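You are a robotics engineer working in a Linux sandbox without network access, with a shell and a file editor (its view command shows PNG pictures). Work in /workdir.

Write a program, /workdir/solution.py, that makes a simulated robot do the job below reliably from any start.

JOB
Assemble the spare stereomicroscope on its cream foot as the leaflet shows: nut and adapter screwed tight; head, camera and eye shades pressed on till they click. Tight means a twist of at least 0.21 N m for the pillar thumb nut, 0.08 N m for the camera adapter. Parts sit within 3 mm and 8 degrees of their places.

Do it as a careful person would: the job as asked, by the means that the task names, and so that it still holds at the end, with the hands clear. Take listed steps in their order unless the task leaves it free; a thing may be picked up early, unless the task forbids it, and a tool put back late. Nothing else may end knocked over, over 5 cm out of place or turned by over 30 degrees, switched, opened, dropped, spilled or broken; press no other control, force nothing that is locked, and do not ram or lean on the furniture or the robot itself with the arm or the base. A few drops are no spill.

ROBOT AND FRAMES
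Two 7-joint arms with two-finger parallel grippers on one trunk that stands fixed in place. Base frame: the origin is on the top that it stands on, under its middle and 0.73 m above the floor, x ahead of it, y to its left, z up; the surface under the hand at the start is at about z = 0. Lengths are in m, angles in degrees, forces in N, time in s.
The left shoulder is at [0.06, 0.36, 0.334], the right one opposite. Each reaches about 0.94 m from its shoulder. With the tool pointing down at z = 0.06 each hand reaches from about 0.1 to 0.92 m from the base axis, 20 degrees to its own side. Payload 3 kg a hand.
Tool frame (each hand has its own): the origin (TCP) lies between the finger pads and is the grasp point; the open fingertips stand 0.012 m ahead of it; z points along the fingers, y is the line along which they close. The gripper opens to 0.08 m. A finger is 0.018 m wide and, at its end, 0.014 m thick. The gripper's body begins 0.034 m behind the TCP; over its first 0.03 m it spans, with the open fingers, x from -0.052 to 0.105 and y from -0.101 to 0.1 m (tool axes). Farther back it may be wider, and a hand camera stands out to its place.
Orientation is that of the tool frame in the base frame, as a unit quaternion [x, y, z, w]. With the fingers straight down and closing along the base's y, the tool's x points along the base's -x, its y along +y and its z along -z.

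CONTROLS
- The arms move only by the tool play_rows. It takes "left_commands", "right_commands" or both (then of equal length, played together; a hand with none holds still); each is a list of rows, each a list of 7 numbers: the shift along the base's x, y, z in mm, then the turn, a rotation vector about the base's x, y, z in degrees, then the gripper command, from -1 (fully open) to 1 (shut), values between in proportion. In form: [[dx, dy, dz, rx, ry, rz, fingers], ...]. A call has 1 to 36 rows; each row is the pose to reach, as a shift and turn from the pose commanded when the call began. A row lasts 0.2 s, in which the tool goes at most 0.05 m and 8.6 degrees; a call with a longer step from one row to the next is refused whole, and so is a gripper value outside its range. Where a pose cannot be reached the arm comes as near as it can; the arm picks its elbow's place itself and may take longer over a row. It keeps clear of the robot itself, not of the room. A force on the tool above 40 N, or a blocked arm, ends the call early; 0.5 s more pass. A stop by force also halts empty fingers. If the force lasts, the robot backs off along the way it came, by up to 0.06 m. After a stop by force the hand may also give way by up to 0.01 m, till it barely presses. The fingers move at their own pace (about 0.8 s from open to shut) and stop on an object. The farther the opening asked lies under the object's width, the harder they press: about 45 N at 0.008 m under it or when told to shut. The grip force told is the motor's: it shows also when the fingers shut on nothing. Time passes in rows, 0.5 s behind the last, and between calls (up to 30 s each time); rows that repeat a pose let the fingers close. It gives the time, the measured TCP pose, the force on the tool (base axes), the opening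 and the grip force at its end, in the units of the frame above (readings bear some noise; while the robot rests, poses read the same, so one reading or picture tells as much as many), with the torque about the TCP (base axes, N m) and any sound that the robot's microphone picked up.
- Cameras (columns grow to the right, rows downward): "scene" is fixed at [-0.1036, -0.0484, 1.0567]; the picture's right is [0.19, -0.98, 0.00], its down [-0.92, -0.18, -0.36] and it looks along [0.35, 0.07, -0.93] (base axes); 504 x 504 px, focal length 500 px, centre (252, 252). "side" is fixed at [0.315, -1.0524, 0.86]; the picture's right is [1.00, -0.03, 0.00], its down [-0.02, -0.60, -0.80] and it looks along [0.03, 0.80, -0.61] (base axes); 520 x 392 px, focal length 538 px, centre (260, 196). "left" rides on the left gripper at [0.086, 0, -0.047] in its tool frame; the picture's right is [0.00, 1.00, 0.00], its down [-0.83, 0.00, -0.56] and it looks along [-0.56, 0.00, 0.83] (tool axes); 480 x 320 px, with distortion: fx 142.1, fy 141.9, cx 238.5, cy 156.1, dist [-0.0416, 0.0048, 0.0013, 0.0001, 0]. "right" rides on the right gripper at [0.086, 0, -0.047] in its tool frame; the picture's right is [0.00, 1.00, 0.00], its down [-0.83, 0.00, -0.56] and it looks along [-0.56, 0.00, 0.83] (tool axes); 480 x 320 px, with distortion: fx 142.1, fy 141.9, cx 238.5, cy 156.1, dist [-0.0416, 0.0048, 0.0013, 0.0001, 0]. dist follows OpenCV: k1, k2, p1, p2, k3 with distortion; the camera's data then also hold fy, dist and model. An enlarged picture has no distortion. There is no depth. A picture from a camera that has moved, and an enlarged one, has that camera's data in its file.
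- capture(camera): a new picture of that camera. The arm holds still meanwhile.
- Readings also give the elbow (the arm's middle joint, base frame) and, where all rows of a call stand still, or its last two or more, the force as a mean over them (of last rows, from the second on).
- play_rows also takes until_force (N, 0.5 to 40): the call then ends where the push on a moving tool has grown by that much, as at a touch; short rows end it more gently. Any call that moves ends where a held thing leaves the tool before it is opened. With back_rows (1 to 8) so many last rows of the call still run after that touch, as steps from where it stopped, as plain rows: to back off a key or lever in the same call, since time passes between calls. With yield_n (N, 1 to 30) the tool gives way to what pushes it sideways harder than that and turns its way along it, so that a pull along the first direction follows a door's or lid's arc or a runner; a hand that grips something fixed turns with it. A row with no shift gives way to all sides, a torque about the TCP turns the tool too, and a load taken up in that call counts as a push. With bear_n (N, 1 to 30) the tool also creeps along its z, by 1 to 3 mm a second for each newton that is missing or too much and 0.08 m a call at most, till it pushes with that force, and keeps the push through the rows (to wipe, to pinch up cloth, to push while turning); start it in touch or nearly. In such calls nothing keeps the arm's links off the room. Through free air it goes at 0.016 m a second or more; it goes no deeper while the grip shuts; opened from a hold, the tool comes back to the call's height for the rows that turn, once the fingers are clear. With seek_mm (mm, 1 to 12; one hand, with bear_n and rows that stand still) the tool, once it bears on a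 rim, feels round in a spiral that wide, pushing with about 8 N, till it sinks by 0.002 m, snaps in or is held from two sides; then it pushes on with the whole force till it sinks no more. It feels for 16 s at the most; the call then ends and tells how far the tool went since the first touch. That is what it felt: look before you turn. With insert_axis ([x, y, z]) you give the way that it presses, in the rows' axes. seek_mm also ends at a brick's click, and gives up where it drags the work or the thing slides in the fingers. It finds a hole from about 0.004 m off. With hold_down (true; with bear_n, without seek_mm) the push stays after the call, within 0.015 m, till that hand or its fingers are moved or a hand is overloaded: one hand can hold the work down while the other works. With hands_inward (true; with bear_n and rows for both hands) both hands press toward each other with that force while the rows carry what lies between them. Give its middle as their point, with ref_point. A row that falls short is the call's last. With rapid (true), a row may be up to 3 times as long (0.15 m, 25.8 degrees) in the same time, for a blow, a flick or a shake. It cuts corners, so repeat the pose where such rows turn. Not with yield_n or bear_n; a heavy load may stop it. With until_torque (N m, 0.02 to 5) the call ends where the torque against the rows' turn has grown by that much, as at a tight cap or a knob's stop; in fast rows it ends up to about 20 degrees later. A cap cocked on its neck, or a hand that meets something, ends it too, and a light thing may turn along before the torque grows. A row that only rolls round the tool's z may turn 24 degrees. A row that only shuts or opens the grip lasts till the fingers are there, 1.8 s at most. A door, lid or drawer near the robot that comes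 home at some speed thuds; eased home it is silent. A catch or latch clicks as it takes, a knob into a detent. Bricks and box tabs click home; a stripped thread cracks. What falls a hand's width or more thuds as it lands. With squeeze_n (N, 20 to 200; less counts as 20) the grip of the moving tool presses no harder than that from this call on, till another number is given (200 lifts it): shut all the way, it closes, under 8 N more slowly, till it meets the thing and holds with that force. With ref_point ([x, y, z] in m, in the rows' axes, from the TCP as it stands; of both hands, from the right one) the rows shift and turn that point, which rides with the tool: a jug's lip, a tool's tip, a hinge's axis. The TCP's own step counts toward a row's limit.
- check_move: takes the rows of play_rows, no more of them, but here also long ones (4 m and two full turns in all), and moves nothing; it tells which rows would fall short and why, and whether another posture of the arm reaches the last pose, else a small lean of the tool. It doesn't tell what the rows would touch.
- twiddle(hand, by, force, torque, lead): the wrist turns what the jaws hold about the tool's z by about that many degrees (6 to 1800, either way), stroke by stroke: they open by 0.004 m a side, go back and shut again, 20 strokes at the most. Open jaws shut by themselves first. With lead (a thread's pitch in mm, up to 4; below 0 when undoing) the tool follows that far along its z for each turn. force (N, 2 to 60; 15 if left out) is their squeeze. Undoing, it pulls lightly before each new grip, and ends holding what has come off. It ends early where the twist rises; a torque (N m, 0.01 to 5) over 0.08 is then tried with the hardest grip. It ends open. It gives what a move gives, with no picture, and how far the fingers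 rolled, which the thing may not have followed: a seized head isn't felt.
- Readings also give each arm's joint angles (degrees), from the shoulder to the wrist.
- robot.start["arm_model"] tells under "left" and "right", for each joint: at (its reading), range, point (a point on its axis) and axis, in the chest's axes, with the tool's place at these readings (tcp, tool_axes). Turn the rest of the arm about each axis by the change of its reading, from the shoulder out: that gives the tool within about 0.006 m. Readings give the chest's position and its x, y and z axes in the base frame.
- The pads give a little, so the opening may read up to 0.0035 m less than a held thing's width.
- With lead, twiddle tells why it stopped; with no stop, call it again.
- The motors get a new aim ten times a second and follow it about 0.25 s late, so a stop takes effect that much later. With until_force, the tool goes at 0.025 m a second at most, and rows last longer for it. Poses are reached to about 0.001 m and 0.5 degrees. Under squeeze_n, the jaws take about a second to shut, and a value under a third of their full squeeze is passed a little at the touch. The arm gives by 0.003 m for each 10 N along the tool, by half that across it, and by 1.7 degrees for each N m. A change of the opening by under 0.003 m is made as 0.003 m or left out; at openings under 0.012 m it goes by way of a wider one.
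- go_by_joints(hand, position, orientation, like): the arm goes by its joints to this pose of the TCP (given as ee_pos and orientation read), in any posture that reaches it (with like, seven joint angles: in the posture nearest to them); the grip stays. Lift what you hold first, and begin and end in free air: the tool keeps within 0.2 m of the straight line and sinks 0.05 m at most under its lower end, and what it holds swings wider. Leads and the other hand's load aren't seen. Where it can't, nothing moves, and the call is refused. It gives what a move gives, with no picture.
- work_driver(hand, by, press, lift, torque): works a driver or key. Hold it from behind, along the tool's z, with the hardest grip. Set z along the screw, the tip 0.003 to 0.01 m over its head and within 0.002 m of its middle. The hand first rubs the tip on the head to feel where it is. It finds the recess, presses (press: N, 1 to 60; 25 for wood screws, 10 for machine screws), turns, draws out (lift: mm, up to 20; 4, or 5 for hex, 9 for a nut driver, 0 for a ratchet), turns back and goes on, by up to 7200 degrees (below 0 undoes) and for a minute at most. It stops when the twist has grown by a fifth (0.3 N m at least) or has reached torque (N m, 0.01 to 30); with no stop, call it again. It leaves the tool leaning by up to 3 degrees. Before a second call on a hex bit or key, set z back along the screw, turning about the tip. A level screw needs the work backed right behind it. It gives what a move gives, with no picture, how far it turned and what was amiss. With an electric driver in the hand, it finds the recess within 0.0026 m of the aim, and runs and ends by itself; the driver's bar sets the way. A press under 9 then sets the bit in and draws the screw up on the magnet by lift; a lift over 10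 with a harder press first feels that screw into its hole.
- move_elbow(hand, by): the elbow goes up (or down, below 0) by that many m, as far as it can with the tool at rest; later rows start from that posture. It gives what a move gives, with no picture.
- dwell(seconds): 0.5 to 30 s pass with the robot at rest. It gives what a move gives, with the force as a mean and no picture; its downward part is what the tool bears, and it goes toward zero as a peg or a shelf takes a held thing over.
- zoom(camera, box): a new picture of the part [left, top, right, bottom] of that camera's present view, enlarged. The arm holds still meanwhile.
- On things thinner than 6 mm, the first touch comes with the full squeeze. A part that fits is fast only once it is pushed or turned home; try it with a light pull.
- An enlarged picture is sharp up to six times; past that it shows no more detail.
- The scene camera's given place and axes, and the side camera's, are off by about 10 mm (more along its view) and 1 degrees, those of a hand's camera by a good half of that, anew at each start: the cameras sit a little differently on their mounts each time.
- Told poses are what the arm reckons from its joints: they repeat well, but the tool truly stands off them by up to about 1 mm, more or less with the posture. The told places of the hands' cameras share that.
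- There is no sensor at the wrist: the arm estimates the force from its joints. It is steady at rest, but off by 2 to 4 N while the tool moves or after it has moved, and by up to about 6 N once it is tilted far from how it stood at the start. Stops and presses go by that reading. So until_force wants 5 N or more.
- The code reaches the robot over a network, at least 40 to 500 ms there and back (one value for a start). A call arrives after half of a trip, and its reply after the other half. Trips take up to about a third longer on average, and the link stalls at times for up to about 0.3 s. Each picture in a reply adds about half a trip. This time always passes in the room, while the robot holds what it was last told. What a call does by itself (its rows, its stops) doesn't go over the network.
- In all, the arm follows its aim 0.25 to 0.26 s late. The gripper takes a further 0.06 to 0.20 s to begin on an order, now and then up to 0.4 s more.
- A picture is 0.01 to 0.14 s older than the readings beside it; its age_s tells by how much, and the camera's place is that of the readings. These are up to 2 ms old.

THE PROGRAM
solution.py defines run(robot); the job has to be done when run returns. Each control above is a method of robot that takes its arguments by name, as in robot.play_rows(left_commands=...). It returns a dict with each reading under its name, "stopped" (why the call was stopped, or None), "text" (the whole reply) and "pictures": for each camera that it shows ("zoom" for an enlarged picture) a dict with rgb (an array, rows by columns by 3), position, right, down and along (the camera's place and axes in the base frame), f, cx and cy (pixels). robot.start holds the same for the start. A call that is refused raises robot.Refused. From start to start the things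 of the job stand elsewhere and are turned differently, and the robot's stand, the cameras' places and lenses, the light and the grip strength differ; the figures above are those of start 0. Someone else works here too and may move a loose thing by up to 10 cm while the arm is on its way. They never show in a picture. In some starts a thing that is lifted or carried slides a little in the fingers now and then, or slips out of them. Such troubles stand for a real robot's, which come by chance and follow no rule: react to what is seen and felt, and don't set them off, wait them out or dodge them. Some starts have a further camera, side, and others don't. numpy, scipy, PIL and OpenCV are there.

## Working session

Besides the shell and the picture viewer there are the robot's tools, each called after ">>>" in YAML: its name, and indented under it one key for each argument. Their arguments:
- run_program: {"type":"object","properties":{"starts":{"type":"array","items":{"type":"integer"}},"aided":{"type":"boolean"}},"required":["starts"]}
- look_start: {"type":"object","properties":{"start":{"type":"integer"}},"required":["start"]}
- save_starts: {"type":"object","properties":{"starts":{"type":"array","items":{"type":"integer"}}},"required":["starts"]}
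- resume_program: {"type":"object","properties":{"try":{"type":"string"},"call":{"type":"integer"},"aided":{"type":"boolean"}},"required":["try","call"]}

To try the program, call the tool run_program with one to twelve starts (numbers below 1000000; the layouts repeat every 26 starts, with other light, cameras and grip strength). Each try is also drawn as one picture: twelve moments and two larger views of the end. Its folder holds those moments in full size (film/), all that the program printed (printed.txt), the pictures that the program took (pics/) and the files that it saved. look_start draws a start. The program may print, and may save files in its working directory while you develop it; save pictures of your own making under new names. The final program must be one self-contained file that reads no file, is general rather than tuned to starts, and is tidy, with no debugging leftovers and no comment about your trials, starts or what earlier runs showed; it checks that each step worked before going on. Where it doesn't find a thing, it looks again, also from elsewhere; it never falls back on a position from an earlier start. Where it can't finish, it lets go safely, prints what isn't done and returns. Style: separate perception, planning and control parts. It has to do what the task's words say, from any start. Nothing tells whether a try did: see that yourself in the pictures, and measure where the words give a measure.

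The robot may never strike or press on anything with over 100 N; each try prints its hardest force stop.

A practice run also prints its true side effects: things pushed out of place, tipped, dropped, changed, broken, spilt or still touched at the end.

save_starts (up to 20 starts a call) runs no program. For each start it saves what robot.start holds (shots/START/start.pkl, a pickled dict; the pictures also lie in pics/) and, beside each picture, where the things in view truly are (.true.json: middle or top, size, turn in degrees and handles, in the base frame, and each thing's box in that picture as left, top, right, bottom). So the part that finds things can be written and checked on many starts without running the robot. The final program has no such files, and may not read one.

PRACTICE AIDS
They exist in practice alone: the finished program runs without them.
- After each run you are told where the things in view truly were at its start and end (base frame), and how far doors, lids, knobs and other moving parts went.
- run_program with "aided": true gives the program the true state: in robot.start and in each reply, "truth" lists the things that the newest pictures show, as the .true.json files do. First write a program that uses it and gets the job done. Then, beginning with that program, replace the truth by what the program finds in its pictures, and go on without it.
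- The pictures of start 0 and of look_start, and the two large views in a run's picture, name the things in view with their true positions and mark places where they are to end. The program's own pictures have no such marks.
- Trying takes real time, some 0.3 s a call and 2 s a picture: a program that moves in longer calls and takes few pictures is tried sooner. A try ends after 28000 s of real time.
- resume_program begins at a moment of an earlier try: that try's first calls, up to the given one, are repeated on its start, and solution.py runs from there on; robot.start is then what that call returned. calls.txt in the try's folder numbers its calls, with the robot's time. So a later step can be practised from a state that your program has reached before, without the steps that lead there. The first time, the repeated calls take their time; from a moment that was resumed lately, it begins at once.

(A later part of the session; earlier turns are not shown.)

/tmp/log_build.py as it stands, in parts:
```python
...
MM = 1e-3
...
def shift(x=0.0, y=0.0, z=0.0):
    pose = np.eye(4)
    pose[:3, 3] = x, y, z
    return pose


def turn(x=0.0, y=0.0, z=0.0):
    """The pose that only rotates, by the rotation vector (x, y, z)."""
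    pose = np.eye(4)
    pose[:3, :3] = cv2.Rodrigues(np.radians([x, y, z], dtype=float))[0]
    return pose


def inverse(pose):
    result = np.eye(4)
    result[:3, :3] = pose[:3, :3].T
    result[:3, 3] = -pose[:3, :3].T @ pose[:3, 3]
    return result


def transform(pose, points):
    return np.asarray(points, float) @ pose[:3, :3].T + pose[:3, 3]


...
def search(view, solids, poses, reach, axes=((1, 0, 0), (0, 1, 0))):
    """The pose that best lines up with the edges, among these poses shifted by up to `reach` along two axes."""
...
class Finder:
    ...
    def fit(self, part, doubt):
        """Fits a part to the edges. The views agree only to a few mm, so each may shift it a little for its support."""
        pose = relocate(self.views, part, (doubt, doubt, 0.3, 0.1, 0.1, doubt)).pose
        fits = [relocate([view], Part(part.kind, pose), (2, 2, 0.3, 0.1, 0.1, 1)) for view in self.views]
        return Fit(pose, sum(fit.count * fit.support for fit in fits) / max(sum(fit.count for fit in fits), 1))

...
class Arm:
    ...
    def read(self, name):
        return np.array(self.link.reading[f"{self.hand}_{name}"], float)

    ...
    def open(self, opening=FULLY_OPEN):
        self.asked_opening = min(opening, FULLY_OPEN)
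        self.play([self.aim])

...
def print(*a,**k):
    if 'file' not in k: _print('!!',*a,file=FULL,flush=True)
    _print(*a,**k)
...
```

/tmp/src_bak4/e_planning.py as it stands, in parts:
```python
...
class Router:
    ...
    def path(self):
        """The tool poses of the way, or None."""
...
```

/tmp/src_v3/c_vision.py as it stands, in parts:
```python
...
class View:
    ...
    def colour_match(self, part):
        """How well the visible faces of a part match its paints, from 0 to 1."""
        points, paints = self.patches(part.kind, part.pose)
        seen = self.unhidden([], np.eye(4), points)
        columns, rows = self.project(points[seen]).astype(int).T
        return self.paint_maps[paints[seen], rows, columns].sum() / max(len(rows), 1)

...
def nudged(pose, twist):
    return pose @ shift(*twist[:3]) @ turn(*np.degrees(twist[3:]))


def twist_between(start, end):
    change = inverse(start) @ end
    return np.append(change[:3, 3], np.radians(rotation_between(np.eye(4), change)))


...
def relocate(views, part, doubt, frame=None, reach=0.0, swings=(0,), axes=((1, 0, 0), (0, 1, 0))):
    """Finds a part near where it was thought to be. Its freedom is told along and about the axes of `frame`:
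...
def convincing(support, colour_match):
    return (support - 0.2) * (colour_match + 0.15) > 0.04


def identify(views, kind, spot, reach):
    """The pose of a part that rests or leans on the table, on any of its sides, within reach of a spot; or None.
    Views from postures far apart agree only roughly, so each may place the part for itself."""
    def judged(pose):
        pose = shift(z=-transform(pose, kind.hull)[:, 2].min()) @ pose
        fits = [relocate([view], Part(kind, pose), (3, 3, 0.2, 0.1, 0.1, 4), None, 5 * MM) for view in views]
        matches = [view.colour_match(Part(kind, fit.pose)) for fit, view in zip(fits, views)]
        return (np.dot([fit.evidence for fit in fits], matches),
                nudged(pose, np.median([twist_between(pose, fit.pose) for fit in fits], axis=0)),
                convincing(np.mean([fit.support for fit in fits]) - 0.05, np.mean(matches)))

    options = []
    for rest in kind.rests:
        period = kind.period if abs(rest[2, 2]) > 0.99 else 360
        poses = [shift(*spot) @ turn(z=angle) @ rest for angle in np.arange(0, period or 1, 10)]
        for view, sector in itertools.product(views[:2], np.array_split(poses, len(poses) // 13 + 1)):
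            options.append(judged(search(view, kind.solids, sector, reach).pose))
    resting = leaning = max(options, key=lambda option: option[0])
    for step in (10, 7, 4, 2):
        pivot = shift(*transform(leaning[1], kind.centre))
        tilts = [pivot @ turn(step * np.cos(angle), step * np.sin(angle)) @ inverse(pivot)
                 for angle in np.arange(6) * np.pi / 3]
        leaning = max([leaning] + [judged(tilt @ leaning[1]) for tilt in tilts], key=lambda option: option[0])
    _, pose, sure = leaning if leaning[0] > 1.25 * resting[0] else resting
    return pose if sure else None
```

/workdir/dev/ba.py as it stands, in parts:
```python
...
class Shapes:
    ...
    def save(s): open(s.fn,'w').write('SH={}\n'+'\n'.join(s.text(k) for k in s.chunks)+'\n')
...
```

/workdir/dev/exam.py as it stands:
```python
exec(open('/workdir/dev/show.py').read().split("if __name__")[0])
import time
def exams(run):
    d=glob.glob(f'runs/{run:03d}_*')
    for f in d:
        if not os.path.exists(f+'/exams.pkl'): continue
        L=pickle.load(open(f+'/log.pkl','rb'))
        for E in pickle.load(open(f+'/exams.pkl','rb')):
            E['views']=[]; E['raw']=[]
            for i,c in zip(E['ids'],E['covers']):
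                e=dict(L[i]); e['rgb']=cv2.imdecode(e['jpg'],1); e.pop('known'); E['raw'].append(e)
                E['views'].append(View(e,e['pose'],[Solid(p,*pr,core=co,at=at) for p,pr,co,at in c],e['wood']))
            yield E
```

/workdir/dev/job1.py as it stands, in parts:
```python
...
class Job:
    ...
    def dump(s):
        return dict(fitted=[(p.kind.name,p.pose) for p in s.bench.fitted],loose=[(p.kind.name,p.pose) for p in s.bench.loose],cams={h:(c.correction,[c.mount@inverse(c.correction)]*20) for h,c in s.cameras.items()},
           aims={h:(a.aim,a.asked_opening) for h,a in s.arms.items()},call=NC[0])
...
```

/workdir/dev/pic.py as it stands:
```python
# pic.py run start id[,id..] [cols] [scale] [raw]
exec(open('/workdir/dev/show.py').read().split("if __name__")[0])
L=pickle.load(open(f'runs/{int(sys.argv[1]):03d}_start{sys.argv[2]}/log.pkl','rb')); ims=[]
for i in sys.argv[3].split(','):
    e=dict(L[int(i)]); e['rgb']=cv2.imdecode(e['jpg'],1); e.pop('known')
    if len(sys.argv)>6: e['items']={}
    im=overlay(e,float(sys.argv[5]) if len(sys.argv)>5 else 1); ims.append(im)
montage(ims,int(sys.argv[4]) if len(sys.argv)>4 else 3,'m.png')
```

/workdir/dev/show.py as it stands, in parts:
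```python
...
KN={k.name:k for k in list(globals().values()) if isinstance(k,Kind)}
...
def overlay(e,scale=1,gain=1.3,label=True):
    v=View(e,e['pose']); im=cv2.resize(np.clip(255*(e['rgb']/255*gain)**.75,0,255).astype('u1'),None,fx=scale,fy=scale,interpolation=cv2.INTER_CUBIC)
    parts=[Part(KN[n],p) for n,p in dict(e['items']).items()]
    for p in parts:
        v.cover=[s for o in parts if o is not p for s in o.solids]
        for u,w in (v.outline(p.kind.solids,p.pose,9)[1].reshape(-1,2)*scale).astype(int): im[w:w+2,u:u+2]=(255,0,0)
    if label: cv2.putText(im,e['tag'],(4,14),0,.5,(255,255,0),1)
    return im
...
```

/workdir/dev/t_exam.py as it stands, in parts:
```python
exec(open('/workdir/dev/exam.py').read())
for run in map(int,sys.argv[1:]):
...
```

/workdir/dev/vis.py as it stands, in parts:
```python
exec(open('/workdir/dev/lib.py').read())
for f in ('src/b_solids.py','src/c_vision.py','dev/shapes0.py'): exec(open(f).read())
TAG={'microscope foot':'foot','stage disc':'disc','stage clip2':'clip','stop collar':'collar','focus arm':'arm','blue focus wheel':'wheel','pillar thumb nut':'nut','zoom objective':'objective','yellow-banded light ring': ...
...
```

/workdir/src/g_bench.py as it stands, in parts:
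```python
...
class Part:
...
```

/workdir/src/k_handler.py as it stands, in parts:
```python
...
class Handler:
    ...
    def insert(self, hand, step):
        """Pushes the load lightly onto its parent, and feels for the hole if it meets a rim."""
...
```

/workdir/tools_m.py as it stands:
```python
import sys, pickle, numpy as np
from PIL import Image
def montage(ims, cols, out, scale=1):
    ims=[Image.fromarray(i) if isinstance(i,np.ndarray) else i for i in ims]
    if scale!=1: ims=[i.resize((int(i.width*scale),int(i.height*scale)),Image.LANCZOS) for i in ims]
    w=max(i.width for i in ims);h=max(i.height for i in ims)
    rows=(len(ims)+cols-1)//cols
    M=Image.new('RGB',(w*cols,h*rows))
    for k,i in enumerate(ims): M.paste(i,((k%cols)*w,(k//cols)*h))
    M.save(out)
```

```bash
cd /workdir && export OMP_NUM_THREADS=1 OPENBLAS_NUM_THREADS=1 && head -12 dev/show.py; grep -n "EXAM\|^loose\|!!\|pick \|follow" runs/075_start119/detail.txt | tail -62 | cut -c1-230; find runs -name exams.pkl | wc -l
```

```text
import sys,os,pickle,glob; sys.path.insert(0,'/workdir'); os.chdir('/workdir')
from tools_m import montage, Image
for f in sorted(glob.glob('src/[a-l]_*.py')): exec(open(f).read())
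np.set_printoptions(suppress=True,linewidth=220,precision=2)
KN={k.name:k for k in list(globals().values()) if isinstance(k,Kind)}
def tw(T): t=twist_between(np.eye(4),T); return np.append(t[:3]/MM,np.degrees(t[3:])).round(1)
def overlay(e,scale=1,gain=1.3,label=True):
    v=View(e,e['pose']); im=cv2.resize(np.clip(255*(e['rgb']/255*gain)**.75,0,255).astype('u1'),None,fx=scale,fy=scale,interpolation=cv2.INTER_CUBIC)
    parts=[Part(KN[n],p) for n,p in dict(e['items']).items()]
    for p in parts:
        v.cover=[s for o in parts if o is not p for s in o.solids]
        for u,w in (v.outline(p.kind.solids,p.pose,9)[1].reshape(-1,2)*scale).astype(int): im[w:w+2,u:u+2]=(255,0,0)
645:  pick right [ 129. -473.    9.] up 1.00 grip [ 3.8  0.  19.6  0.  50.   0. ] cost 15.0 6.9 0.1 [-61.   8.  28. 159. -18.  64.  -1.] [ 60.  33.   2. 107.  34.  81.  29.]
648:!! eye shade: the eye shade is not where it was
652:follow False [369.9 -15.3   0.    0.    0.  -75.3]
653:  EXAM eye shade [226, 227, 228] NONE [ 0.5  -0.18]
654:loose 1 [] missing [] top [-0.05 -0.62  0.73  0.54] easel [array([508.5,   8.2,   2.1])]
655:!! eye shade: no hand can take the eye shade where it lies
656:follow False [369.9 -15.3   0.    0.    0.  -75.3]
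657:loose 1 [] missing [] top [-0.05 -0.62  0.73  0.54] easel [array([508.5,   8.2,   2.1])]
658:  pick right [ 127. -479.    9.] up 1.00 grip [ 7.6  0.  22.8  0.  50.   0. ] cost 18.9 6.2 0.1 [ -2. -13. -39. 171. -26.  71.  -1.] [ 61.  33.   1. 106.  34.  81.  29.]
661:!! eye shade: the eye shade is not where it was
662:follow False [369.9 -15.3   0.    0.    0.  -75.3]
663:  EXAM eye shade [241, 242, 243] NONE [ 0.5  -0.18]
664:  EXAM eye shade [244] NONE [ 0.71 -0.24]
665:  EXAM eye shade [245] NONE [ 0.67 -0.35]
666:loose 0 [] missing ['eye shade'] top [-0.05 -0.62  0.73  0.54] easel [array([508.5,   8.2,   2.1])]
670:follow False [369.9 -15.3   0.    0.    0.  -75.3]
671:  EXAM eye shade [251, 252, 253] NONE [ 0.51 -0.18]
672:loose 1 [] missing [] top [-0.05 -0.62  0.73  0.54] easel [array([508.5,   8.2,   2.1])]
673:!! eye shade: no hand can take the eye shade where it lies
674:follow False [369.9 -15.3   0.    0.    0.  -75.3]
675:  EXAM eye shade [260] NONE [ 0.67 -0.47]
676:  EXAM eye shade [261, 262, 263] NONE [0.48 0.32]
678:  EXAM eye shade [264, 265, 266] NONE [0.47 0.13]
679:loose 0 [] missing ['eye shade'] top [-0.05 -0.62  0.73  0.54] easel [array([508.5,   8.2,   2.1])]
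680:follow False [369.9 -15.3   0.    0.    0.  -75.3]
681:  EXAM eye shade [272] NONE [ 0.71 -0.24]
683:  EXAM eye shade [273, 274, 275] NONE [ 0.5  -0.18]
684:  EXAM eye shade [276] NONE [ 0.67 -0.35]
685:loose 0 [] missing ['eye shade'] top [-0.05 -0.62  0.73  0.54] easel [array([508.5,   8.2,   2.1])]
688:follow False [369.9 -15.3   0.    0.    0.  -75.3]
690:  EXAM eye shade [282, 283, 284] NONE [ 0.5  -0.18]
691:loose 1 [] missing [] top [-0.05 -0.62  0.73  0.54] easel [array([508.5,   8.2,   2.1])]
692:!! eye shade: no hand can take the eye shade where it lies
693:follow False [369.9 -15.3   0.    0.    0.  -75.3]
694:  EXAM eye shade [291, 292, 293] NONE [ 0.47 -0.15]
695:  EXAM eye shade [294] NONE [ 0.67 -0.46]
696:  EXAM eye shade [295, 296, 297] NONE [0.47 0.1 ]
697:loose 0 [] missing ['eye shade'] top [-0.05 -0.62  0.73  0.54] easel [array([508.5,   8.2,   2.1])]
698:follow False [369.9 -15.3   0.    0.    0.  -75.3]
699:  EXAM eye shade [303, 304, 305] NONE [ 0.5  -0.18]
700:loose 1 [] missing [] top [-0.05 -0.62  0.73  0.54] easel [array([508.5,   8.2,   2.1])]
701:  pick right [ 130. -475.    9.] up 1.00 grip [ 7.   0.  26.5  0.  60.   0. ] cost 22.3 3.5 0.4 [-22.  -2. -13. 166. -18.  75.  -5.] [ 56.  39.   4. 100.  36.  91.  29.]
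705:!! eye shade: the eye shade is not where it was
709:follow False [369.9 -15.3   0.    0.    0.  -75.3]
710:  EXAM eye shade [312, 313, 314] NONE [ 0.5  -0.18]
711:  EXAM eye shade [315, 316] NONE [0.66 0.28]
712:loose 1 [] missing [] top [-0.05 -0.62  0.73  0.54] easel [array([508.5,   8.2,   2.1])]
713:!! eye shade: no hand can take the eye shade where it lies
714:follow False [369.9 -15.3   0.    0.    0.  -75.3]
715:loose 1 [] missing [] top [-0.05 -0.62  0.73  0.54] easel [array([508.5,   8.2,   2.1])]
716:!! eye shade: no hand can take the eye shade where it lies
717:follow False [369.9 -15.3   0.    0.    0.  -75.3]
719:  EXAM eye shade [328, 329, 330] NONE [ 0.5  -0.18]
720:loose 1 [] missing [] top [-0.05 -0.62  0.73  0.54] easel [array([508.5,   8.2,   2.1])]
721:  pick right [ 130. -475.    9.] up 1.00 grip [11.5  0.  18.2  0.  50.   0. ] cost 25.6 4.7 0.1 [-37.  -9.   0. 171. -18.  67.  -7.] [ 60.  34.   2. 105.  33.  81.  29.]
724:!! eye shade: the eye shade is not where it was
728:follow False [369.9 -15.3   0.    0.    0.  -75.3]
729:loose 1 [] missing [] top [-0.05 -0.62  0.73  0.54] easel [array([508.5,   8.2,   2.1])]
730:  pick right [ 133. -478.    9.] up 1.00 grip [15.3  0.  21.5  0.  50.   0. ] cost 28.8 3.1 0.1 [-35.  -9.  -1. 170. -17.  68.  -7.] [ 60.  34.   1. 105.  33.  82.  29.]
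733:!! eye shade: the eye shade is not where it was
734:!! Stopped: the eye shade could not be fitted. Not fitted: eye shade.
735:!! calls 2096 t 3662.6 cpu 730
22
```

```bash
cd /workdir && export OMP_NUM_THREADS=1 OPENBLAS_NUM_THREADS=1 && sed -n 620,660p runs/075_start119/detail.txt | cut -c1-200; python3 dev/pic.py 75 119 229,230,231,232,233,234,235,236 4 1 >/dev/null
```

```text
  EXAM eye shade [181, 182, 183] NONE [ 0.5  -0.18]
  ROUTE right True [ 49.   4. -32. 149.   5.  28. 108.] [ 58.   4. -41. 149.   6.  28. 107.]
  ROUTE right True [ 27.   1. -14. 152.   1.  27. -83.] [ 42.   1. -30. 152.   1.  27. -83.]
  EXAM eye shade [184, 185, 186] NONE [ 0.48 -0.25]
  EXAM eye shade [187, 188, 189] NONE [0.47 0.31]
loose 0 [] missing ['eye shade'] top [-0.05 -0.62  0.73  0.54] easel [array([508.5,   8.2,   2.1])]
  ROUTE left True [ 20.  -2. -13.  98.   1.  97.   7.] [ 32.  -3. -26.  98.   0.  97.   7.]
  ROUTE left True [ 31.  -6.   1. 103.   8.  96.  32.] [ 22.  -5.   9. 102.   9.  97.  31.]
  ROUTE right True [-1. -3. -3. 98. -1. 98. -5.] [-12.  -3.   7.  98.  -1.  98.  -5.]
follow False [369.9 -15.3   0.    0.    0.  -75.3]
  ROUTE right True [  22.    3.    0.  130.    0.   47. -192.] [  38.    3.  -15.  130.    1.   47. -193.]
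  EXAM eye shade [195, 196, 197] NONE [ 0.5  -0.18]
loose 1 [] missing [] top [-0.05 -0.62  0.73  0.54] easel [array([508.5,   8.2,   2.1])]
!! eye shade: no hand can take the eye shade where it lies
follow False [369.9 -15.3   0.    0.    0.  -75.3]
  EXAM eye shade [204] NONE [ 0.67 -0.47]
  EXAM eye shade [205, 206, 207] NONE [ 0.5  -0.18]
  ROUTE left True [  17.    3.   13.  131.   -1.   46. -184.] [  32.    3.   -2.  131.    0.   46. -185.]
  EXAM eye shade [208, 209, 210] NONE [0.47 0.11]
loose 0 [] missing ['eye shade'] top [-0.05 -0.62  0.73  0.54] easel [array([508.5,   8.2,   2.1])]
follow False [369.9 -15.3   0.    0.    0.  -75.3]
  ROUTE right True [  45.    3.  -22.  131.    2.   47. -194.] [  37.    3.  -15.  131.    1.   47. -193.]
  EXAM eye shade [216, 217, 218] NONE [ 0.5  -0.18]
  EXAM eye shade [219] NONE [ 0.67 -0.35]
loose 1 [] missing [] top [-0.05 -0.62  0.73  0.54] easel [array([508.5,   8.2,   2.1])]
  pick right [ 129. -473.    9.] up 1.00 grip [ 3.8  0.  19.6  0.  50.   0. ] cost 15.0 6.9 0.1 [-61.   8.  28. 159. -18.  64.  -1.] [ 60.  33.   2. 107.  34.  81.  29.]
    v220 find_loose eye shade [ -0.9 -13.7  -0.   -0.   -0.    0. ] 0.04 
    v220 bears_out eye shade [ 0.  0. -0. -0. -0.  0.] 0.04 col 0.01
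!! eye shade: the eye shade is not where it was
  ROUTE left True [ 19.  -2. -12.  98.   1.  97.   6.] [ 33.  -2. -26.  98.   0.  97.   7.]
  ROUTE left True [ 29.  -6.   2. 103.   9.  96.  31.] [ 22.  -5.   9. 102.   9.  97.  31.]
  ROUTE right True [-3. -3. -2. 98. -1. 98. -4.] [-12.  -3.   7.  98.  -1.  98.  -5.]
follow False [369.9 -15.3   0.    0.    0.  -75.3]
  EXAM eye shade [226, 227, 228] NONE [ 0.5  -0.18]
loose 1 [] missing [] top [-0.05 -0.62  0.73  0.54] easel [array([508.5,   8.2,   2.1])]
!! eye shade: no hand can take the eye shade where it lies
follow False [369.9 -15.3   0.    0.    0.  -75.3]
loose 1 [] missing [] top [-0.05 -0.62  0.73  0.54] easel [array([508.5,   8.2,   2.1])]
  pick right [ 127. -479.    9.] up 1.00 grip [ 7.6  0.  22.8  0.  50.   0. ] cost 18.9 6.2 0.1 [ -2. -13. -39. 171. -26.  71.  -1.] [ 61.  33.   1. 106.  34.  81.  29.]
    v235 find_loose eye shade [-9.5 -4.2  0.  -0.   0.   0. ] 0.05 
    v235 bears_out eye shade [ 0. -0.  0. -0.  0.  0.] 0.05 col 0.01
```

View /workdir/m.png

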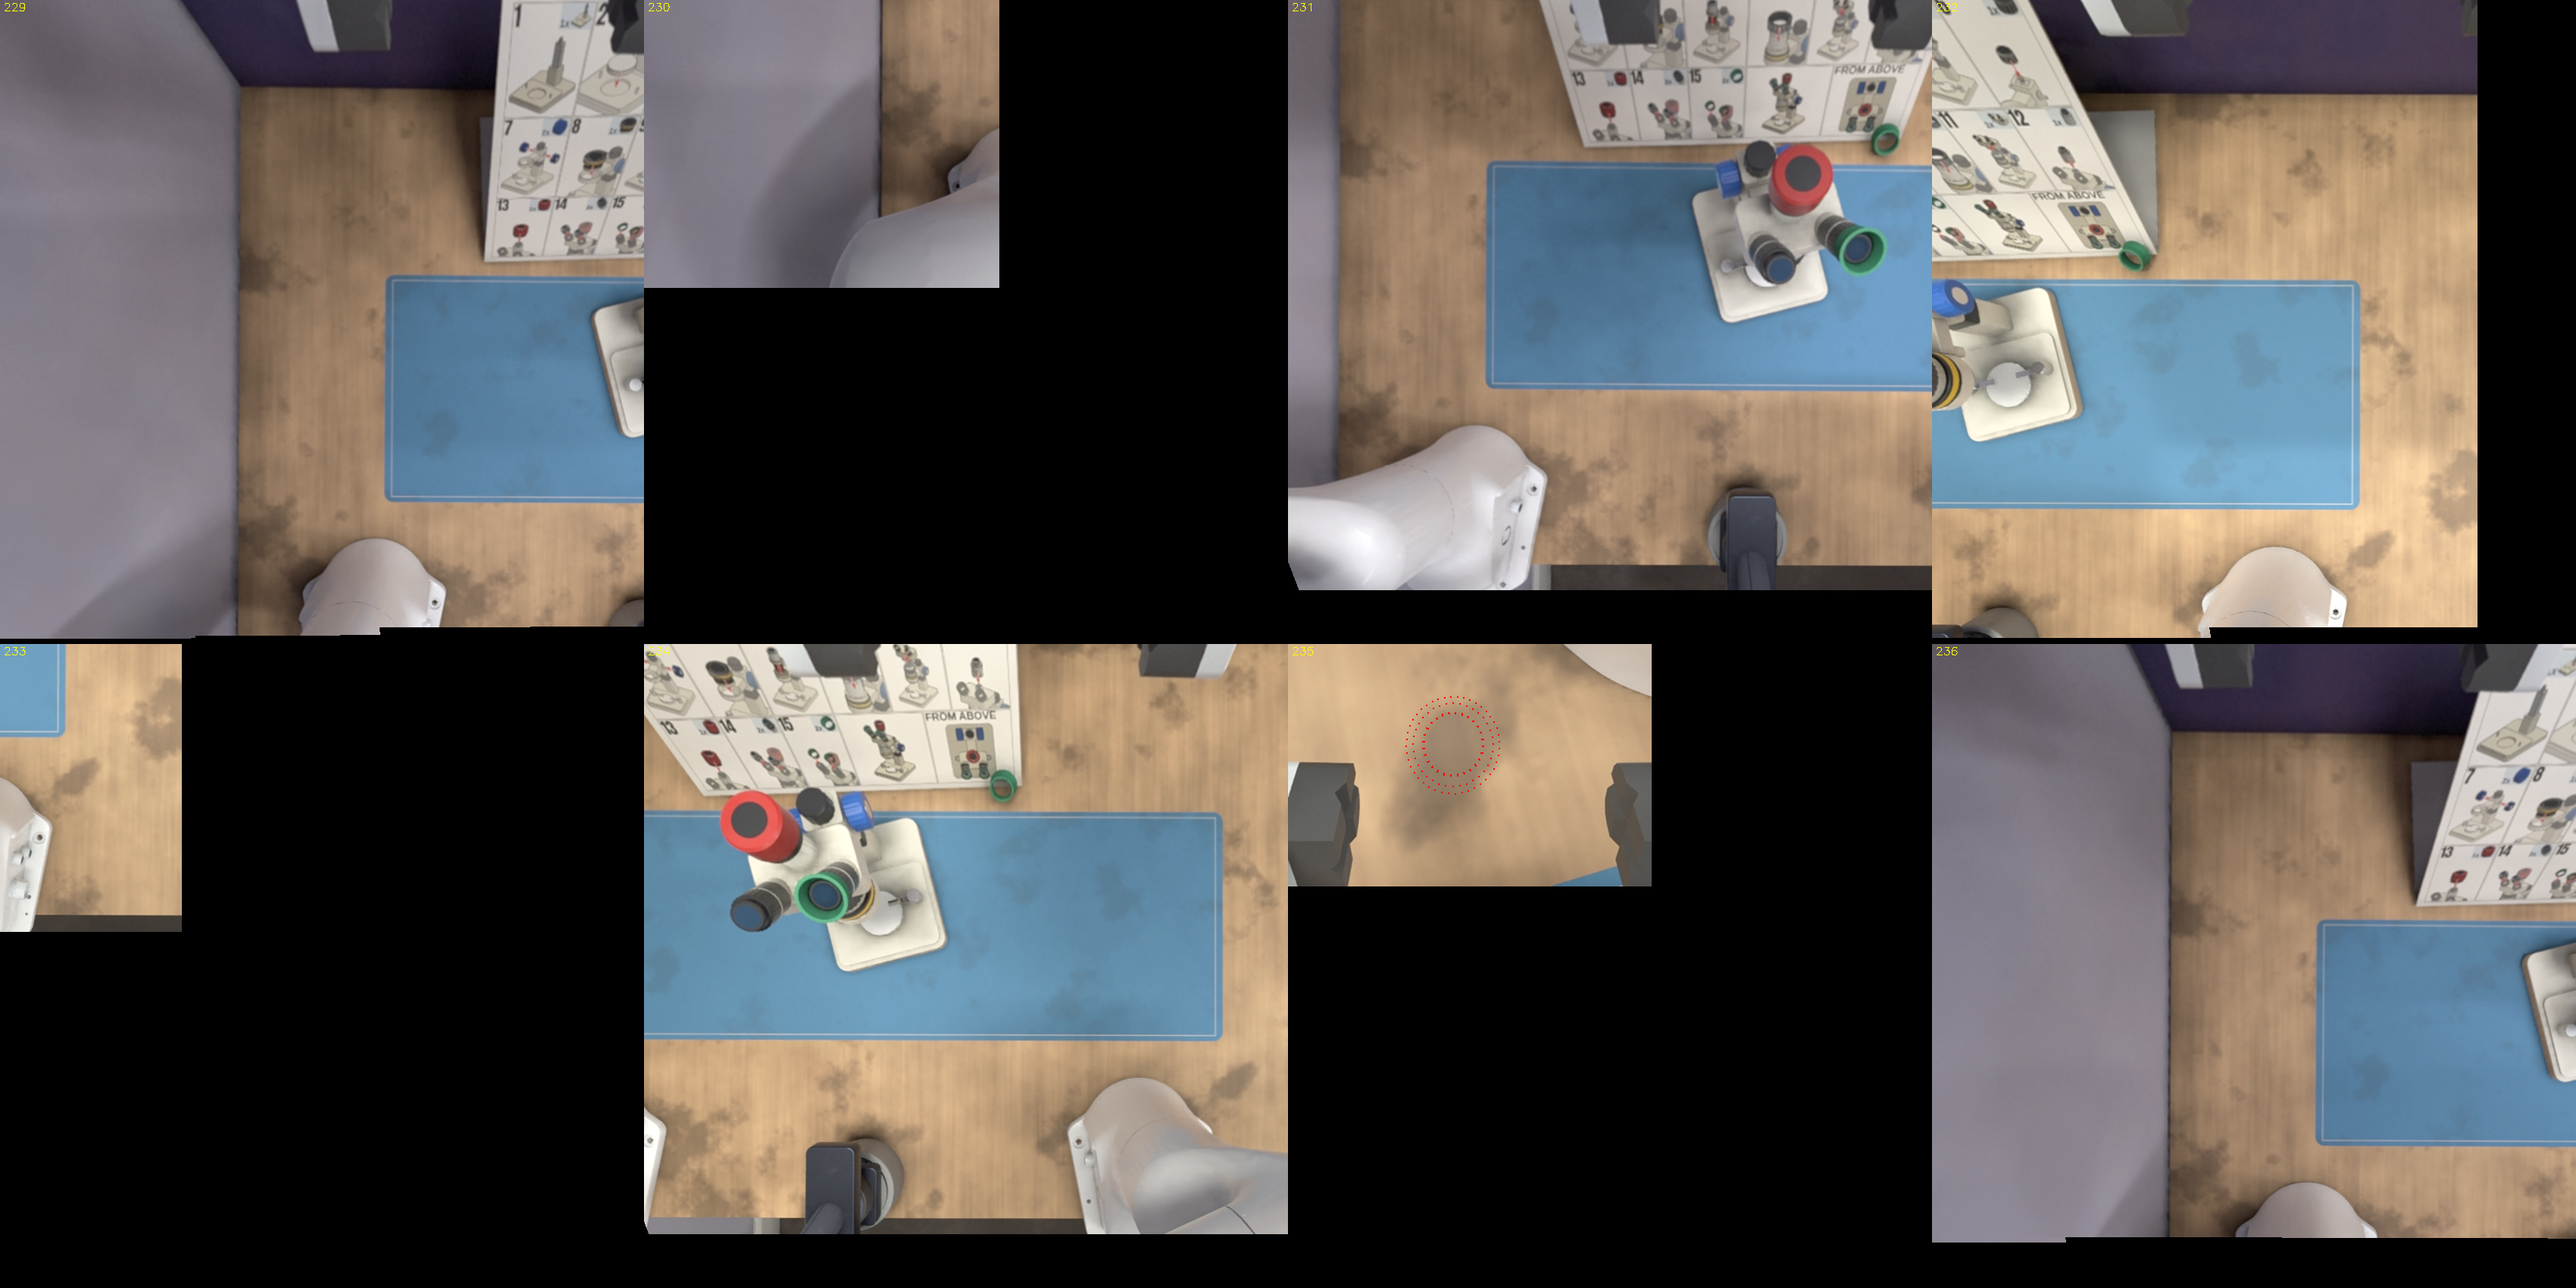

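```bash
cd /workdir && python3 - <<'E'
import glob,re
for f in sorted(glob.glob('runs/*/detail.txt')):
    L=open(f).read().split('\n')
    for i,l in enumerate(L):
        if l.startswith('!!') and ('the held' in l or 'no longer between' in l):
            j=max(k for k in range(i) if L[k].startswith('  pick'))
            mid=[x.split()[0] for x in L[j+1:i] if x.strip() and not x.strip().startswith('v')]
            ex=[x for x in L[i:i+60] if 'EXAM' in x][:1]
            print(f[5:17],l[3:].split(':')[0],re.search(r'row \d+',l) and re.search(r'row \d+',l)[0],L[j].split('up')[0][7:],'|',' '.join(mid)[-50:],'|',ex[0].split(']',1)[1] if ex else '')
E
grep -n "EXAM\|^loose\|!!\|pick \|follow\|ON SEAT" runs/075_start124/detail.txt | tail -50 | cut -c1-200 | head -36
```

```text
036_start1/d focus arm row 7 right [387. 224.  24.]  | feel closed # | 
036_start1/d focus arm row 4 left [368. 214.  24.]  | feel closed # | 
036_start1/d pillar thumb nut row 5 right [305. 406.  10.]  | feel closed # | 
036_start1/d pillar thumb nut row 7 right [420. 160.  10.]  | feel closed # | 
036_start3/d binocular head row 7 left [ 249. -114.   35.]  | feel closed # | 
040_start4/d focus arm row 6 left [459. 199.  19.]  | feel closed set # |  up [0. 0. 1.] [244. 278.  24.] sup 0.58 col [0.54, 0.5]
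040_start4/d focus wheel row 3 left [270. 323.   7.]  | ROUTE feel closed set # |  up [-0.04  0.02 -1.  ] [291. 398.   9.] sup 0.41 col [0.72, 0.81, 0.8, 0.86]
041_start5/d eye shade row 1 left [ 255. -213.    9.]  | feel closed # |  up [ 0. -0. -1.] [240. -80.   9.]
042_start7/d focus arm row 5 left [534. 490.  24.]  | feel closed # |  up [-0.  0.  1.] [534. 488.  24.]
042_start7/d binocular head row 3 right [ 520. -340.   35.]  | feel closed # |  up [0.03 0.96 0.28] [29. 99. 29.]
045_start30/ stop collar row 5 right [363. 212.  12.]  | feel closed # |  up [ 0. -0.  1.] [327. 160.  12.]
047_start29/ camera adapter row 7 left [ 455. -141.   14.]  | feel closed # |  up [1. 0. 0.] [ 483. -130.   14.]
047_start34/ stage clip row 6 left [468. 345.   9.]  | feel closed # |  up [-0. -0.  1.] [463. 349.   9.]
047_start34/ light ring row 5 right [256. 140.  17.]  | feel closed # |  up [-0. -0.  1.] [257. 148.  17.]
047_start34/ binocular head row 7 left [ 220. -133.   35.]  | feel closed # |  up [-0. -0.  1.] [ 222. -134.   35.]
047_start34/ camera row 7 left [ 285. -234.   17.]  | feel closed # |  up [-0. -0. -1.] [ 322. -315.   17.]
047_start34/ camera row 7 right [ 322. -315.   17.]  | ROUTE feel closed # |  up [-0. -0. -1.] [ 315. -347.   17.]
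048_start29/ light ring row 7 left [184.  -1.  17.]  | ROUTE feel closed # |  up [ 0. -0.  1.] [182.  34.  17.]
048_start29/ binocular head row 21 left [ 250. -115.   35.]  | feel closed # |  up [-0. -0.  1.] [ 461. -334.   35.]
048_start30/ stop collar row 3 right [363. 211.  12.]  | feel closed # |  up [-0. -0.  1.] [350. 197.  12.]
048_start32/ stage clip row 4 right [220. 148.   9.]  | feel closed # |  up [-0.  0.  1.] [220. 151.   9.]
048_start32/ eyepiece row 7 right [406. -92.  25.]  | feel closed # |  up [ 1.    0.   -0.01] [438. -75.  14.]
051_start30/ focus arm row 7 right [ 58. 146.  24.]  | feel closed # |  up [-0.  0.  1.] [ 59. 145.  24.]
051_start30/ zoom objective row 7 left [ 155. -168.   44.]  | feel closed # |  up [ 0.97 -0.22  0.15] [ 189. -217.   26.]
051_start34/ eyepiece row 7 left [441. 164.  25.]  | feel closed # |  up [ 1.   -0.   -0.01] [447. 207.  14.]
051_start34/ eyepiece row 16 right [ 526. -271.   25.]  | feel closed # |  up [ 1.   -0.   -0.01] [ 442. -144.   14.]
056_start14/ stage clip row 5 left [ 280. -220.    9.]  | feel closed # |  up [-0. -0.  1.] [ 278. -228.    9.]
056_start14/ zoom ring row 5 left [ 148. -154.   10.]  | feel closed # |  up [0. 0. 1.] [ 148. -151.   10.]
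063_start20/ camera adapter row 5 left [465. -71.  14.]  | feel closed # |  up [ 1.  0. -0.] [468. -72.  14.]
075_start114 focus wheel row 5 right [146. 204.  10.]  | feel closed # |  up [ 0. -0.  1.] [148. 197.  10.]
075_start118 camera row 7 left [ 97. -75.  17.]  | feel closed # |  up [-0. -0.  1.] [ 96. -75.  17.]
075_start118 camera row 7 right [ 96. -75.  17.]  | feel closed # |  up [-0.  0. -1.] [  70. -188.   17.]
075_start119 stage disc row 5 right [279. 187.   4.]  | feel closed # |  up [0. 0. 1.] [279. 187.   4.]
075_start119 camera row 10 left [ 361. -329.   17.]  | feel closed # |  up [-0.  0.  1.] [ 387. -139.   17.]
075_start119 eye shade row 6 right [ 434. -507.    9.]  | feel closed # |  NONE [0.47 0.2 ]
263:  ON SEAT pillar thumb nut [ 0.7  0.3  7.9 -0.1  0.  -0. ]
296:  ON SEAT pillar thumb nut [-0.6 -0.4 -0.2 -0.1  0.7  0. ]
298:  pick left [472. 483.  10.] up 1.00 grip [ 0.  0. 18.  0.  0.  0.] cost 1.7 0.5 1.1 [-14.   5.  -2. 151.   0.  24. -17.] [-35.  23.   7. 164.  70.  85.  25.]
328:  ON SEAT focus wheel [ 0.1 -0.2 -0.2 -0.1  0.6  0. ]
330:  pick left [346. 369.  10.] up 1.00 grip [ 0.  0. 18.  0. 45.  0.] cost 4.5 0.0 2.2 [-11.   5.  -3. 151.  23.  67.  13.] [  71.   29.    1.  124.  -47.   88. -133.]
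359:  ON SEAT focus wheel [-0.1  1.8  4.7  0.2 -0.   0. ]
360:!! focus wheel: the focus wheel sits 5 mm high and 0 degrees off
361:  pick right [311. 107. 116.] up -0.00 grip [ 0.  0. 18.  0. 45.  0.] cost 8.6 1.8 1.5 [ 42.  20.  -4. 135.  72.  67. -99.] [ 26.  20.  12. 136.  70.  61. -97.]
365:!! focus wheel: the focus wheel is not to be seen on its seat
366:follow True [361.  153.6   0.    0.    0.   95.6]
367:loose 11 [('camera adapter', 464, -72), ('focus wheel', 57, 423)] missing [] top [-0.05 -0.62  0.73  0.74] easel [array([483.8, 221.8,  -0.1])]
368:!! focus wheel: no hand can take the focus wheel where it lies
369:follow False [361.  153.6   0.    0.    0.   95.6]
370:  EXAM focus wheel [123, 124, 125] NONE [0.3  0.07]
371:loose 11 [('camera adapter', 464, -72)] missing [] top [-0.05 -0.62  0.73  0.74] easel [array([483.8, 221.8,  -0.1])]
372:  pick right [622. -73.  10.] up 1.00 grip [  0.   0.  18.   0. -25.   0.] cost 2.4 0.8 0.4 [ 15.  28.  14. 125.  20.   5. -39.] [  60.   54.    7.   68.   21.   64. -111.]
387:  pick right [706. -56.  10.] up 1.00 grip [-15.2   0.   24.4   0.  -30.    0. ] cost 16.7 5.6 0.8 [ 37.  36. -14. 110. -33.  10.  59.] [  -7.   -5.   -7.  159.    9.   55. -171.]
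390:!! focus wheel: the focus wheel is not where it was
391:follow False [361.  153.6   0.    0.    0.   95.6]
392:loose 11 [('camera adapter', 464, -72)] missing [] top [-0.05 -0.62  0.73  0.74] easel [array([483.8, 221.8,  -0.1])]
393:  pick right [706. -53.  10.] up 1.00 grip [-15.2   0.   24.4   0.  -30.    0. ] cost 27.4 6.2 4.9 [ 36.  36. -12. 109. -36.  11.  61.] [ 88. -11. -90. 152. 157. -28.  19.]
396:!! focus wheel: the focus wheel is not where it was
397:follow False [361.  153.6   0.    0.    0.   95.6]
398:loose 11 [('camera adapter', 464, -72), ('focus wheel', 54, 423)] missing [] top [-0.05 -0.62  0.73  0.74] easel [array([483.8, 221.8,  -0.1])]
399:!! focus wheel: no hand can take the focus wheel where it lies
400:follow False [361.  153.6   0.    0.    0.   95.6]
401:  EXAM focus wheel [149, 150, 151] NONE [0.3  0.07]
402:loose 11 [('camera adapter', 464, -72)] missing [] top [-0.05 -0.62  0.73  0.74] easel [array([483.8, 221.8,  -0.1])]
403:  pick right [705. -63.  10.] up 1.00 grip [-12.7   0.   20.1   0.  -30.    0. ] cost 19.4 5.1 0.8 [ 36.  36. -14. 110. -33.   9.  59.] [  -5.   -4.  -10.  159.    9.   55. -171.]
406:!! focus wheel: the focus wheel is not where it was
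407:follow False [361.  153.6   0.    0.    0.   95.6]
408:loose 11 [('camera adapter', 464, -72)] missing [] top [-0.05 -0.62  0.73  0.74] easel [array([483.8, 221.8,  -0.1])]
409:!! focus wheel: no hand can take the focus wheel where it lies
410:follow False [361.  153.6   0.    0.    0.   95.6]
411:loose 11 [('camera adapter', 464, -72), ('focus wheel', 54, 423)] missing [] top [-0.05 -0.62  0.73  0.74] easel [array([483.8, 221.8,  -0.1])]
412:!! focus wheel: no hand can take the focus wheel where it lies
```

```bash
cd /workdir && export OMP_NUM_THREADS=1 OPENBLAS_NUM_THREADS=1 && cp -r src /tmp/src_w15 && cat dev/ed.py && python3 - <<'E'
import sys; sys.path.insert(0,'dev')
from ed import *
s=open('src/c_vision.py').read()
i=s.index('def identify(')
s=s[:i]+'''def identify(views, kind, spot, reach):
    """The pose of a part that rests or leans, on any of its sides, within reach of a spot on its floor; or None.
    Views from postures far apart agree only roughly, so each may place the part for itself."""
    def lowered(pose):
        return shift(z=spot[2] - transform(pose, kind.hull)[:, 2].min()) @ pose

    def judged(pose):
        fits = [relocate([view], Part(kind, pose), (3, 3, 0.2, 0.1, 0.1, 4), None, 5 * MM) for view in views]
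        matches = [view.colour_match(Part(kind, fit.pose)) for fit, view in zip(fits, views)]
        return (np.dot([fit.evidence for fit in fits], matches),
                nudged(pose, np.median([twist_between(pose, fit.pose) for fit in fits], axis=0)),
                convincing(np.mean([fit.support for fit in fits]) - 0.05, np.mean(matches)))

    def options(rests):
        for rest in rests:
            period = kind.period if abs(rest[2, 2]) > 0.99 else 360
            poses = [lowered(shift(*spot) @ turn(z=angle) @ rest) for angle in np.arange(0, period or 1, 10)]
            for view, sector in itertools.product(views[:2], np.array_split(poses, len(poses) // 13 + 1)):
                yield judged(search(view, kind.solids, sector, reach).pose)

    resting = max(options(kind.rests), key=lambda option: option[0])
    steep = [] if kind.period else [turn(y=angle) @ shift(*-kind.centre) for angle in (30, 45, 60, 120, 135, 150)]
    leaning = max([resting, *options(steep)], key=lambda option: option[0])
    for step in (10, 7, 4, 2):
        pivot = shift(*transform(leaning[1], kind.centre))
        tilts = [pivot @ turn(step * np.cos(angle), step * np.sin(angle)) @ inverse(pivot)
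                 for angle in np.arange(6) * np.pi / 3]
        leaning = max([leaning] + [judged(lowered(tilt @ leaning[1])) for tilt in tilts], key=lambda option: option[0])
    _, pose, sure = leaning if leaning[0] > 1.25 * resting[0] else resting
    return pose if sure else None


'''
open('src/c_vision.py','w').write(s)
E
cat > dev/t_x.py <<'E'
exec(open('/workdir/dev/exam.py').read())
n=0;ims=[]
for E in exams(75):
    if E['kind']!='eye shade' or np.linalg.norm(np.subtract(E['spot'],(0.5,-0.18)))>0.05: continue
    k=KN[E['kind']]; t=time.time(); p=identify(E['views'],k,(*E['spot'],0),0.025)
    print(E['ids'],np.round(E['spot'],3),None if p is None else (p[:3,2].round(2),transform(p,k.centre).round(4)*1000),round(time.time()-t,1),flush=True)
    if p is not None and not ims:
        for e in E['raw']: e['items']={k.name:p}; ims.append(overlay(e))
        pickle.dump(p,open('/tmp/lean.pkl','wb'))
    n+=1
    if n>4: break
if ims: Image.fromarray(np.hstack([np.array(i) for i in ims])).save('m.png')
E
python3 dev/t_x.py
```

```text
def sub(f,a,b):
    f='/workdir/'+f; s=open(f).read(); assert s.count(a)==1,(f,a[:60],s.count(a)); open(f,'w').write(s.replace(a,b))
def between(f,a,b,new):
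    f='/workdir/'+f; s=open(f).read(); assert s.count(a)==1,(f,a[:60],s.count(a)); i=s.index(a); j=s.index(b,i+len(a)) if b else len(s); open(f,'w').write(s[:i]+new+s[j:])
[181, 182, 183] [ 0.5  -0.18] (array([ 0.73, -0.12, -0.68]), array([ 508.9, -178.4,   19. ])) 16.4
[195, 196, 197] [ 0.51 -0.18] (array([ 0.73, -0.11, -0.67]), array([ 509. , -178.1,   19.1])) 16.5
[205, 206, 207] [ 0.5  -0.18] (array([ 0.73, -0.11, -0.67]), array([ 508.8, -178.2,   19.1])) 17.1
[216, 217, 218] [ 0.5  -0.18] (array([ 0.73, -0.12, -0.68]), array([ 508.9, -178.3,   19. ])) 17.1
[226, 227, 228] [ 0.51 -0.18] (array([ 0.73, -0.11, -0.67]), array([ 509. , -178.4,   19.1])) 16.5
```

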